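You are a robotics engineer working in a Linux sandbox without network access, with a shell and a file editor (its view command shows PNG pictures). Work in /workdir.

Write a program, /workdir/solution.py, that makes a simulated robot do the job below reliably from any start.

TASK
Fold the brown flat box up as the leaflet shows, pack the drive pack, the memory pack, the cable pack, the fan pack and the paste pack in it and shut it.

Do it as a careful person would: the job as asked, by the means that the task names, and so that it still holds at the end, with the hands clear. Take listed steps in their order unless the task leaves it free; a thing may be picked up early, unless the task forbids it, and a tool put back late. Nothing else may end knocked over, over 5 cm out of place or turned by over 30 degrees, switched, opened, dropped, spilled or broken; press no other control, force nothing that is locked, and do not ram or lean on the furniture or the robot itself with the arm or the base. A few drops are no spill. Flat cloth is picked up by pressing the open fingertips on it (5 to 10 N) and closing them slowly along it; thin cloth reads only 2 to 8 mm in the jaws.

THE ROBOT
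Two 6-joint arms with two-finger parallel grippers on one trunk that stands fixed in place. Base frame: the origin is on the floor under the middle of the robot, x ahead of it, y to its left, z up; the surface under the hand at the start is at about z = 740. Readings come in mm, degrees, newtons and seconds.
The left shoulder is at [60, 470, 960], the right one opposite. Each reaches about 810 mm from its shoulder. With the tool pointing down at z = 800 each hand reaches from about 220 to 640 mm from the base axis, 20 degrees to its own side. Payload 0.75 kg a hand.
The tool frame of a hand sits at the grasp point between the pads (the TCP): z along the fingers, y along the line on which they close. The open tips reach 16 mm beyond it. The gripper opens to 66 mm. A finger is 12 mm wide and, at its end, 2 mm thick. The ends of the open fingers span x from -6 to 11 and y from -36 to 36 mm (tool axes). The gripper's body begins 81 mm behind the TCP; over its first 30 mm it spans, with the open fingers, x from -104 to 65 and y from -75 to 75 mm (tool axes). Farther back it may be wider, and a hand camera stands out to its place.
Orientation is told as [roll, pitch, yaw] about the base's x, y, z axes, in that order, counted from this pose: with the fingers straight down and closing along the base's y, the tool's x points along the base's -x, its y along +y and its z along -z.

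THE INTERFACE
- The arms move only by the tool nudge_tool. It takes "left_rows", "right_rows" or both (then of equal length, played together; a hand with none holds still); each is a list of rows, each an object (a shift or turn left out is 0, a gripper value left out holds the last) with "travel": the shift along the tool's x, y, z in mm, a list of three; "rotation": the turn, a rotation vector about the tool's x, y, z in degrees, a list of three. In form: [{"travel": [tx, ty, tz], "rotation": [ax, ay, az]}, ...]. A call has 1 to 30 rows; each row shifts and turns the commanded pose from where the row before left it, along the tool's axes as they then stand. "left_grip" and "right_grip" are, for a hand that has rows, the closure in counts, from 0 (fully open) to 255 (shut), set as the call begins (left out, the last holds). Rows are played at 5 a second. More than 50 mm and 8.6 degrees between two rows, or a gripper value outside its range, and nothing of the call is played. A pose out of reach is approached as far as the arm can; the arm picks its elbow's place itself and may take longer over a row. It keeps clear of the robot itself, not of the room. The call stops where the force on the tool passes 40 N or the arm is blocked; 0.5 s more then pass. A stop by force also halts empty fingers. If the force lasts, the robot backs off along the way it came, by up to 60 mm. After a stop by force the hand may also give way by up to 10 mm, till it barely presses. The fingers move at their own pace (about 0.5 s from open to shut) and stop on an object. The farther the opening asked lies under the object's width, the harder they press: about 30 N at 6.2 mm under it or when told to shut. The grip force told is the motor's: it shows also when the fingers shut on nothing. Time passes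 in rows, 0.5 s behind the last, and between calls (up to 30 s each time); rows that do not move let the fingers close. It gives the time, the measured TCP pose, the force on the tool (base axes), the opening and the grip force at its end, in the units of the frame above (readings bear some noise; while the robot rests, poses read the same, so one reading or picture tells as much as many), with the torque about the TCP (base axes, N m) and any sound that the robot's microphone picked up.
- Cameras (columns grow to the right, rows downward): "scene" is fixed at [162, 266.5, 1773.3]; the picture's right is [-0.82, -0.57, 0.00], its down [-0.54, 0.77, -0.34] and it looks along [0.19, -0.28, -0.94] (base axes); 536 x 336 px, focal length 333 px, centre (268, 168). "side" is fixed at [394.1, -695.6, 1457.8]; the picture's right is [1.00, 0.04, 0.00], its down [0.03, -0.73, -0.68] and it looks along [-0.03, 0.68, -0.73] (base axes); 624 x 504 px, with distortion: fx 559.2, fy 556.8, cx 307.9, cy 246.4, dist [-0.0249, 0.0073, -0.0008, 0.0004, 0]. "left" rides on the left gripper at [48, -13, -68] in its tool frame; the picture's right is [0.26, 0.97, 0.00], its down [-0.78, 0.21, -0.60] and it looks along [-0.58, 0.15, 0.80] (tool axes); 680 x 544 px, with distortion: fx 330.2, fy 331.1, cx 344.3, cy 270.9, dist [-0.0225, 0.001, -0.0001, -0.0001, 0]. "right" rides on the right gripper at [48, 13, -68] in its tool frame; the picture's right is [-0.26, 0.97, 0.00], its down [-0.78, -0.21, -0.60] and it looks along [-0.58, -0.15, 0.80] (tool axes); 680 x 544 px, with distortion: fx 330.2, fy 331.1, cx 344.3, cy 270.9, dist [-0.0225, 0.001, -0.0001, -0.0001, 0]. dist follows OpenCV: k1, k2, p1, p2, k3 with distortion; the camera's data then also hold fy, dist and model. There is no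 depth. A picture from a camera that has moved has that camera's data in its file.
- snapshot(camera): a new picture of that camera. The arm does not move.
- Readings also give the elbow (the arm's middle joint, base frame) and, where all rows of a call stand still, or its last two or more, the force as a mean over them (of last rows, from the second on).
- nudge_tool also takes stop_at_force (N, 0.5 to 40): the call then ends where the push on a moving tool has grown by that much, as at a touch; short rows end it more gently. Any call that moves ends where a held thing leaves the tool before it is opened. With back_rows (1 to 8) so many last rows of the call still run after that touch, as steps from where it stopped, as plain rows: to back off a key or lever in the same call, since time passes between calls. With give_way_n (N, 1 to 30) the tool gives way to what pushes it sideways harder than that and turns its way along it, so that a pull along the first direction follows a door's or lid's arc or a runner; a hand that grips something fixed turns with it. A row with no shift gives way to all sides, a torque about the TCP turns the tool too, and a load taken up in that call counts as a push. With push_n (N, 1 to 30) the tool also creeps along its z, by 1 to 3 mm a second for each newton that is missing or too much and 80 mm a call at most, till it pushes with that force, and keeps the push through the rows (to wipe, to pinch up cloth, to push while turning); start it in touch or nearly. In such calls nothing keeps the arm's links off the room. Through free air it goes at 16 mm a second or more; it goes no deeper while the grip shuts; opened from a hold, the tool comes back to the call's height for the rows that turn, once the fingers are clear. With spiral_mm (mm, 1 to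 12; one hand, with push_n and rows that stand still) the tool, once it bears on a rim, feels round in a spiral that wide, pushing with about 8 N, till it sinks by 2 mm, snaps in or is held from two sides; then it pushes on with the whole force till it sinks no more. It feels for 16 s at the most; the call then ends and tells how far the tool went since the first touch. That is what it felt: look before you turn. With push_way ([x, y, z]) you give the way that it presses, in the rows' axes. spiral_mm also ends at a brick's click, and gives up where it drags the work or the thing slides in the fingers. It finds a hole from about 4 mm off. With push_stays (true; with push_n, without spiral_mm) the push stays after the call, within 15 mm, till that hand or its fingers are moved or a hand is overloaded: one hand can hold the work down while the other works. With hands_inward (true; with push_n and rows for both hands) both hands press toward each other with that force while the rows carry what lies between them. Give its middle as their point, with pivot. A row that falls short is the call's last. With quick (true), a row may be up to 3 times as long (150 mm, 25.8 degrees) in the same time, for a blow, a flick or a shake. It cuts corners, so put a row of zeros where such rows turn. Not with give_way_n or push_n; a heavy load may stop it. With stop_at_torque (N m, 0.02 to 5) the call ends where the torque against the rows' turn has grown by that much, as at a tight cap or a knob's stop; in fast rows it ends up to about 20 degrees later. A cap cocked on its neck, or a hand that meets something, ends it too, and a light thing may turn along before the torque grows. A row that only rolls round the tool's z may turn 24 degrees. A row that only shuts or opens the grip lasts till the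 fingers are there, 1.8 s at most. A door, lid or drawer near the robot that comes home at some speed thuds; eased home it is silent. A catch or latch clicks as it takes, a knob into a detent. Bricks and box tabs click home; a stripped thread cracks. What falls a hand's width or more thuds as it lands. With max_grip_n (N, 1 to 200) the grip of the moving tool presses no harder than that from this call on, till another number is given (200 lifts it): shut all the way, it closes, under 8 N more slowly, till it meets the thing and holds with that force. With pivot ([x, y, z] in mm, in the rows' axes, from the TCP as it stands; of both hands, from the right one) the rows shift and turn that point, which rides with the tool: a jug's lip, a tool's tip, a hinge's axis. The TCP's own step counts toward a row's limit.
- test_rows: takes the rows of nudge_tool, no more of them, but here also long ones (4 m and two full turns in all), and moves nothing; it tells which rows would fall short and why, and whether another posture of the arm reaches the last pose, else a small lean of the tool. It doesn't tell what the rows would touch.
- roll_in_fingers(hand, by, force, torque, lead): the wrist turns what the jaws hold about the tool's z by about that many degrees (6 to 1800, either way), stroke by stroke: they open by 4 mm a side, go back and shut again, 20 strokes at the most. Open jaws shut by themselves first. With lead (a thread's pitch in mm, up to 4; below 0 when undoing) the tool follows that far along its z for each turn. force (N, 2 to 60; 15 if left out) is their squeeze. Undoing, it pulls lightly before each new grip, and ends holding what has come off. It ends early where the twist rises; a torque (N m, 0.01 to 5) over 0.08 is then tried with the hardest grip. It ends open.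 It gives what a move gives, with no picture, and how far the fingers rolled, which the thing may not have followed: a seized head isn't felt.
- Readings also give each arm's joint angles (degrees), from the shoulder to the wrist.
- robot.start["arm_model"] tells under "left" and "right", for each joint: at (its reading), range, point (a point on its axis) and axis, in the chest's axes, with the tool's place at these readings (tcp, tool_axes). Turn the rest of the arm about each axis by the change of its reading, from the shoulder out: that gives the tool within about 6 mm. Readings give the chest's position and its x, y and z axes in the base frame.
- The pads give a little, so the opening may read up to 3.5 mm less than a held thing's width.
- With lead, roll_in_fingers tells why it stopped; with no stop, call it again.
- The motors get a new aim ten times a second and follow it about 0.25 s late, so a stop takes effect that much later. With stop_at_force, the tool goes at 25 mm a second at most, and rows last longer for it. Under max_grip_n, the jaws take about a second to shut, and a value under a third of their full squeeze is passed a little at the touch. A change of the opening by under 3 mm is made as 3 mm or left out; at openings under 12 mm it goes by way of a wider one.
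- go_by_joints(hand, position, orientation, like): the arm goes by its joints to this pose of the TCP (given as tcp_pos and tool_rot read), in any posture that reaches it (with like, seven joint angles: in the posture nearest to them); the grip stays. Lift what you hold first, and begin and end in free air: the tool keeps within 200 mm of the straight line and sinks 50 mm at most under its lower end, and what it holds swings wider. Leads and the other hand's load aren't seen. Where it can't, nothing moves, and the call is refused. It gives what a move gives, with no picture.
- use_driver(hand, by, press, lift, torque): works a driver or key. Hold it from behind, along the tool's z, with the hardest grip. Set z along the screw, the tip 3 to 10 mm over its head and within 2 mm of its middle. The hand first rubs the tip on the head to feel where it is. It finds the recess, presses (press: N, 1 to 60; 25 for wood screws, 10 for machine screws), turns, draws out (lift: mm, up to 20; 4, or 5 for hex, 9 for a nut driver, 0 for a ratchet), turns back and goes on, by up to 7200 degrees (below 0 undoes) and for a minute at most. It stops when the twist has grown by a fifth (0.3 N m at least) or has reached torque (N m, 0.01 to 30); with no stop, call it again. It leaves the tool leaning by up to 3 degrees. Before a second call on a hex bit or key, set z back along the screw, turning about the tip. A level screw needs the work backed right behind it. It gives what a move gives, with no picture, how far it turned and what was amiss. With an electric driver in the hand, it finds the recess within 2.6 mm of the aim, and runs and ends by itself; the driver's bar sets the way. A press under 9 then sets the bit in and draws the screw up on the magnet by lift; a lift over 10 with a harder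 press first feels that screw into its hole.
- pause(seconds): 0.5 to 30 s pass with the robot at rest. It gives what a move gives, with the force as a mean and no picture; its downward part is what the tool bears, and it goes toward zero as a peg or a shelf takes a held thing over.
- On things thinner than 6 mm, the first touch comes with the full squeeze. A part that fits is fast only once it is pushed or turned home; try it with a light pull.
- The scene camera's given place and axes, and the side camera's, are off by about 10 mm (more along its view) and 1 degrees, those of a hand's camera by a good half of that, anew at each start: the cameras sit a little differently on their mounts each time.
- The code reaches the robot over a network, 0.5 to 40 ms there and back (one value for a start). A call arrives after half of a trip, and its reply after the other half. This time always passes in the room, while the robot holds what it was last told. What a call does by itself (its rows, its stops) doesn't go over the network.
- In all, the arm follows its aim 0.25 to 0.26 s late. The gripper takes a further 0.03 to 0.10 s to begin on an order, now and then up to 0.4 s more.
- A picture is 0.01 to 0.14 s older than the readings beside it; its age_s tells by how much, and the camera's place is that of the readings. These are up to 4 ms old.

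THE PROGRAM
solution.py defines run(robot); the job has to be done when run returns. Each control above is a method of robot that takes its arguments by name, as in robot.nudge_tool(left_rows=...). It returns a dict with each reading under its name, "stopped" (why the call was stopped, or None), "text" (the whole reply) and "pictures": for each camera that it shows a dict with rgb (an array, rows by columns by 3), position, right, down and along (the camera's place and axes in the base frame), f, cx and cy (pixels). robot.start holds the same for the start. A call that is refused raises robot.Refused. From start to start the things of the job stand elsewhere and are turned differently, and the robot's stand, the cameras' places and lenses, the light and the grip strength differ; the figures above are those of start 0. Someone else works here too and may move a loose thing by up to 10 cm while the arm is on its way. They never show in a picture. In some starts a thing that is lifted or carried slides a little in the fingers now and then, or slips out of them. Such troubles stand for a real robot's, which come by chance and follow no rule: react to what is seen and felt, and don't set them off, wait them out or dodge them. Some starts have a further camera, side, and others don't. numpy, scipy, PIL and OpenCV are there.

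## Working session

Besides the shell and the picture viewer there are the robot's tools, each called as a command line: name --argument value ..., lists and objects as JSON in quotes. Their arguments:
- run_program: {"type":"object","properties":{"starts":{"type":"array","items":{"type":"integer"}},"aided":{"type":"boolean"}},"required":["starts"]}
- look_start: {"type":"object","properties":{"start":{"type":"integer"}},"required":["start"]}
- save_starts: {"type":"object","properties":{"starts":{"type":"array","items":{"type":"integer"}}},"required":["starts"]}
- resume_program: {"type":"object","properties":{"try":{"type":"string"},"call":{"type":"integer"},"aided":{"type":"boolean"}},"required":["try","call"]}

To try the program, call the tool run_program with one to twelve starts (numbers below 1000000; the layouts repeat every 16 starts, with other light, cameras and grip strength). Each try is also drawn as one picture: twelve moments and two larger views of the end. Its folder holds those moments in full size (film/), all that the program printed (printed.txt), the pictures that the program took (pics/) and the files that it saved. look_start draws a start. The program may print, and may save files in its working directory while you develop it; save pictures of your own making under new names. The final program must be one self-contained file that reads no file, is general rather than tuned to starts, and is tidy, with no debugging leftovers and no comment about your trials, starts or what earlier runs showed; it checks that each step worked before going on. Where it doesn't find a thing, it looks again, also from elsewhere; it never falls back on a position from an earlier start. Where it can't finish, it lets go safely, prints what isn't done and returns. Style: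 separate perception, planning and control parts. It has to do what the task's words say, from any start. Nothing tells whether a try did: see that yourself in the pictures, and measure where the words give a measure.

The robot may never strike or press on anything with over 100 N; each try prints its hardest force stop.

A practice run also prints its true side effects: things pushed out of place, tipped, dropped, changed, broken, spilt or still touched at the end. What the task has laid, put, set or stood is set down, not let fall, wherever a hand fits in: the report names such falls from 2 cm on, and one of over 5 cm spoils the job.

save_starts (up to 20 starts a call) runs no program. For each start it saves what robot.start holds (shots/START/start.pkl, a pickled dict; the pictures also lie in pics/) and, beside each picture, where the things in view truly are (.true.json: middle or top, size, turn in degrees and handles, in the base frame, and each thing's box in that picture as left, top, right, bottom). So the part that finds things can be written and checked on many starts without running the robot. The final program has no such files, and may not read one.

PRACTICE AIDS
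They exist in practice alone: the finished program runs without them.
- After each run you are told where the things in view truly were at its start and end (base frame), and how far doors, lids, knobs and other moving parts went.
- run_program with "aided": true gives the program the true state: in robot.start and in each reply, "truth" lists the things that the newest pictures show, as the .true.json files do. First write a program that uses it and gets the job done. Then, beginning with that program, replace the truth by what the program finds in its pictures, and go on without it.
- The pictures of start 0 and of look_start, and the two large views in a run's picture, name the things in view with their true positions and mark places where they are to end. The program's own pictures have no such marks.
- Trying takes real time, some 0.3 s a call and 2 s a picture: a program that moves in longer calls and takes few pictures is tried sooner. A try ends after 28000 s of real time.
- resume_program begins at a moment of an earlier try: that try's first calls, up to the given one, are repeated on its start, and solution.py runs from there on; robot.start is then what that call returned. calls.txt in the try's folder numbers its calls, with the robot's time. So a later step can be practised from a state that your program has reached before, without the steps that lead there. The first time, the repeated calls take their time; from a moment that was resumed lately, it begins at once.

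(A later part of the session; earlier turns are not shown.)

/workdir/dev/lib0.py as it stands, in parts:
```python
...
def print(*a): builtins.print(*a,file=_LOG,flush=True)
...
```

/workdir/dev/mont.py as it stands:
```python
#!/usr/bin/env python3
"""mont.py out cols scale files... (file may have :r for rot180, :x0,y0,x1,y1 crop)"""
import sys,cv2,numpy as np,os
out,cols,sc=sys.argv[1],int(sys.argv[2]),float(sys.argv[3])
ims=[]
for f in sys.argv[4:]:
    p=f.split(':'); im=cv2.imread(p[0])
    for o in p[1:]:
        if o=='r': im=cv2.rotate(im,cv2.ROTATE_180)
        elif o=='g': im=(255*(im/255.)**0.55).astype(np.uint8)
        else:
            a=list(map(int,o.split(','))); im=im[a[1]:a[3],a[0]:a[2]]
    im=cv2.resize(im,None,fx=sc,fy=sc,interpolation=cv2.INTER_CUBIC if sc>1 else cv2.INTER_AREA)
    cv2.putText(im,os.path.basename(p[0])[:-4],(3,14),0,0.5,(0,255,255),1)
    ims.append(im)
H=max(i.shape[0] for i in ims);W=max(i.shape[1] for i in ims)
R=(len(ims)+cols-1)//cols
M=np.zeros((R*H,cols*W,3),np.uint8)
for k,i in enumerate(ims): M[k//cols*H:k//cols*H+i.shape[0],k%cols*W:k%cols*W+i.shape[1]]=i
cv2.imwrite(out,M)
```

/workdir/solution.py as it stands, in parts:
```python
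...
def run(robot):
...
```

View /tmp/mfs.png

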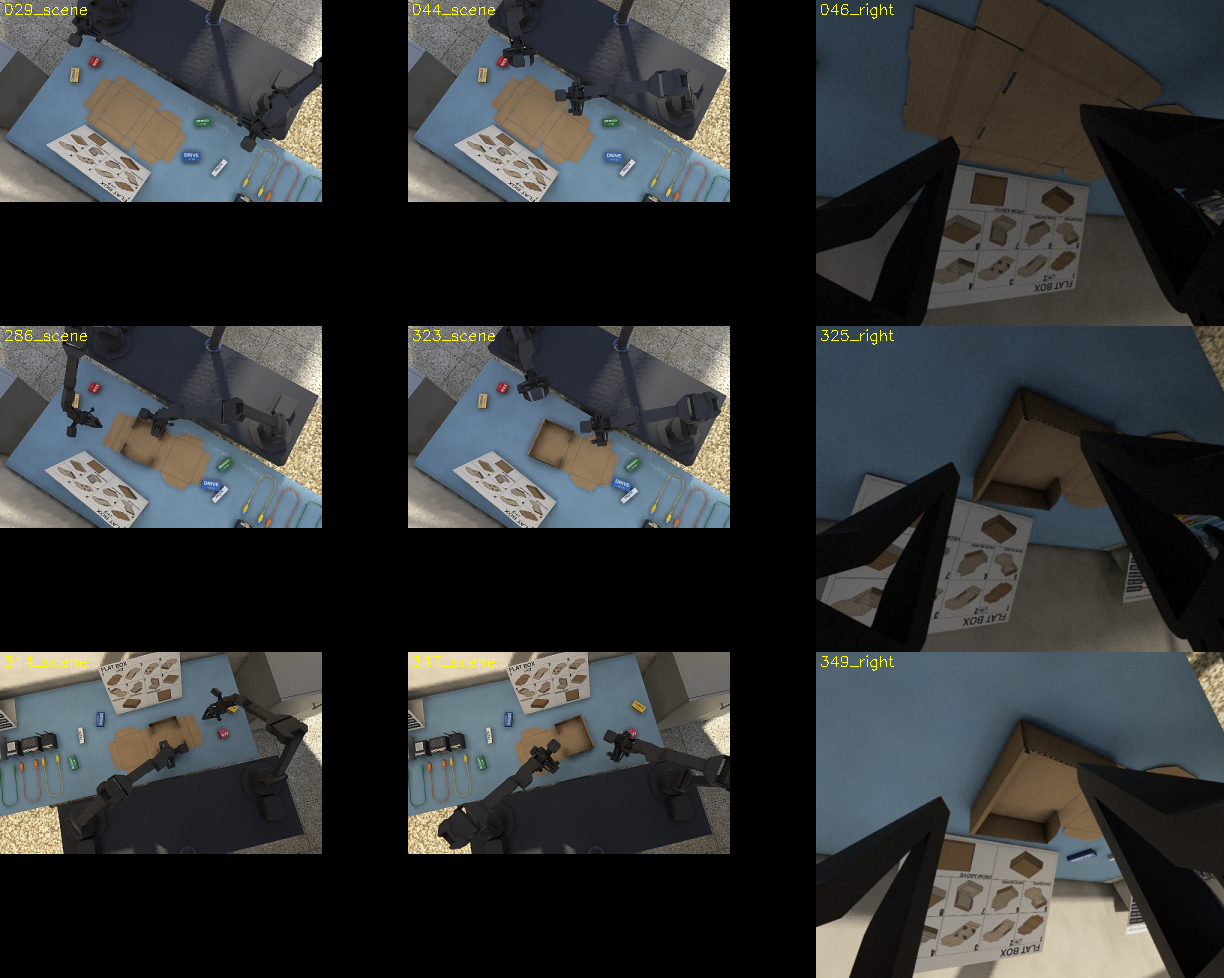

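View /tmp/m4.png

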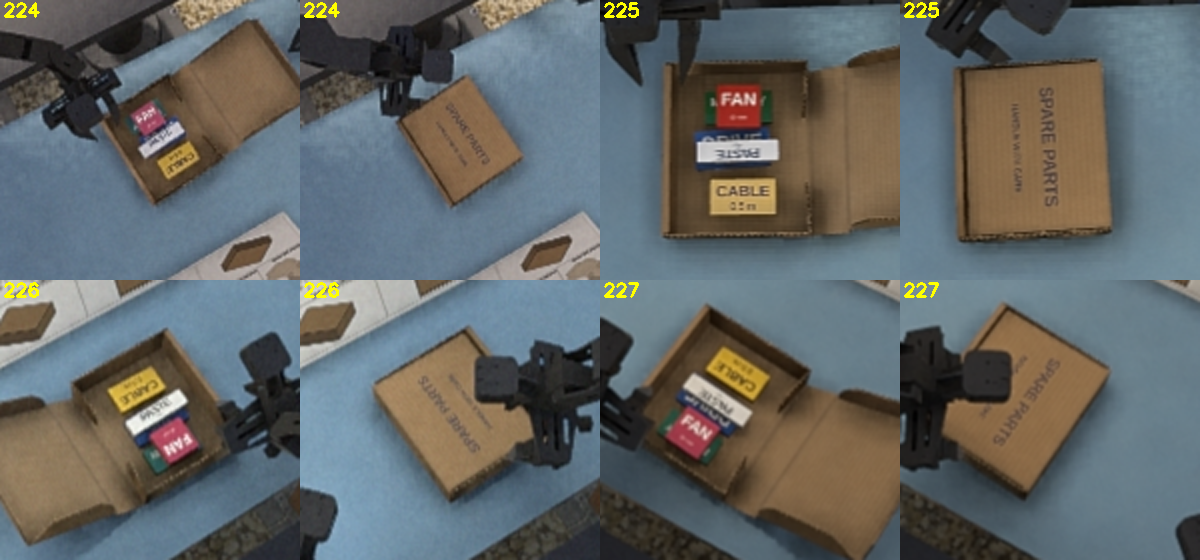

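```bash
cd /workdir && python3 - <<'E'
import glob,subprocess
out=[]
for s,call in ((213,507),(214,53),(217,346),(217,414),(223,100)):
    calls=[l.split() for l in open(f'runs/079_start{s}/calls.txt')]
    k=sum(1 for c in calls if c[-1]=='snapshot' and int(c[0])<call)
    fs=[f for f in sorted(glob.glob(f'runs/079_start{s}/pics/*.png')) if '/000_' not in f]
    print(s,' '.join(c[1]+c[-1][0] for c in calls[call-14:call]))
    out+=[[f for f in fs[:k] if 'scene' in f][-2],[f for f in fs[:k] if 'scene' in f][-1],[f for f in fs[k:] if 'scene' in f][0]]
subprocess.run(['python3','dev/mont.py','/tmp/mrt.png','3','0.9']+out)
E
grep -n "#" solution.py | grep -i -E "start [0-9]|trial run|tried|earlier|debug|todo|run [0-9]" | cut -c1-160; grep -n "print(\|open(\|imwrite\|truth" solution.py | cut -c1-140; grep -n "^# ====" solution.py
```

```text
213 743.8n 744.7n 744.7s 749.7n 749.7s 751.5n 752.3n 753.0n 753.9n 757.4n 758.6n 760.1n 762.7n 763.4g
214 76.7n 78.0n 78.0s 80.7n 80.7s 82.5n 83.2n 83.9n 84.8n 89.3n 90.6n 92.1n 94.6n 95.3g
217 498.6s 500.6n 501.3n 502.4n 502.4s 502.5s 505.6n 506.5n 508.1n 509.4n 510.6n 512.3n 513.8n 514.5g
217 590.1s 590.1s 590.2s 592.1n 593.3n 593.3s 593.3s 595.7n 597.2n 598.5n 600.6n 602.2n 603.7n 604.4g
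223 140.6n 141.7n 143.4n 147.6n 150.5n 152.6n 158.2n 160.7p 162.2n 163.2n 164.4n 166.0n 168.5n 169.2g
2831:        print(f"Gave up {step}. Not done: {'; '.join(job.undone)}.")
2833:        print("The box is folded, packed and shut.")
36:# ============================================================ geometry
108:# ============================================================ the arms
174:# ============================================================ the box
265:# ============================================================ the packs and the leaflet
282:# ============================================================ perception
988:# ============================================================ planning
1875:# ============================================================ control
2104:# ============================================================ the job
```

View /tmp/mrt.png

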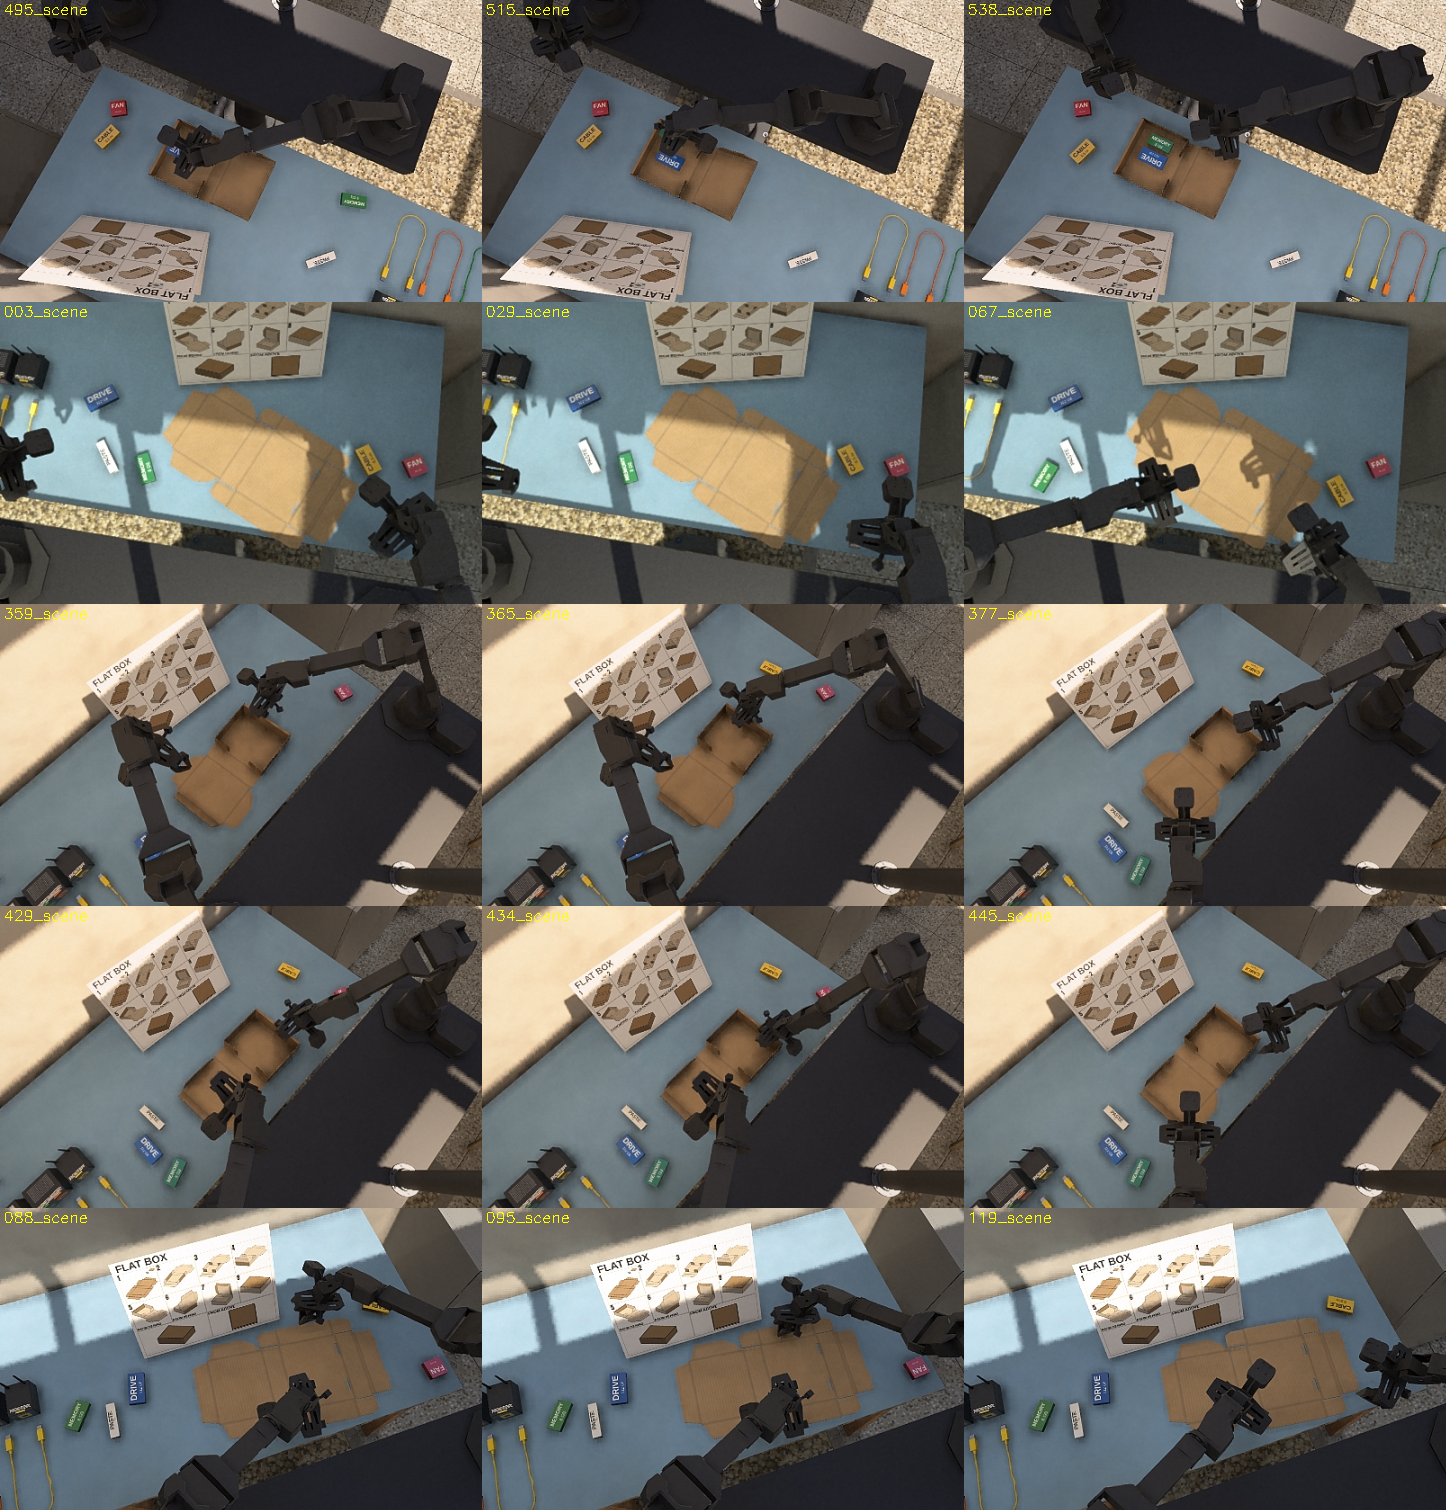

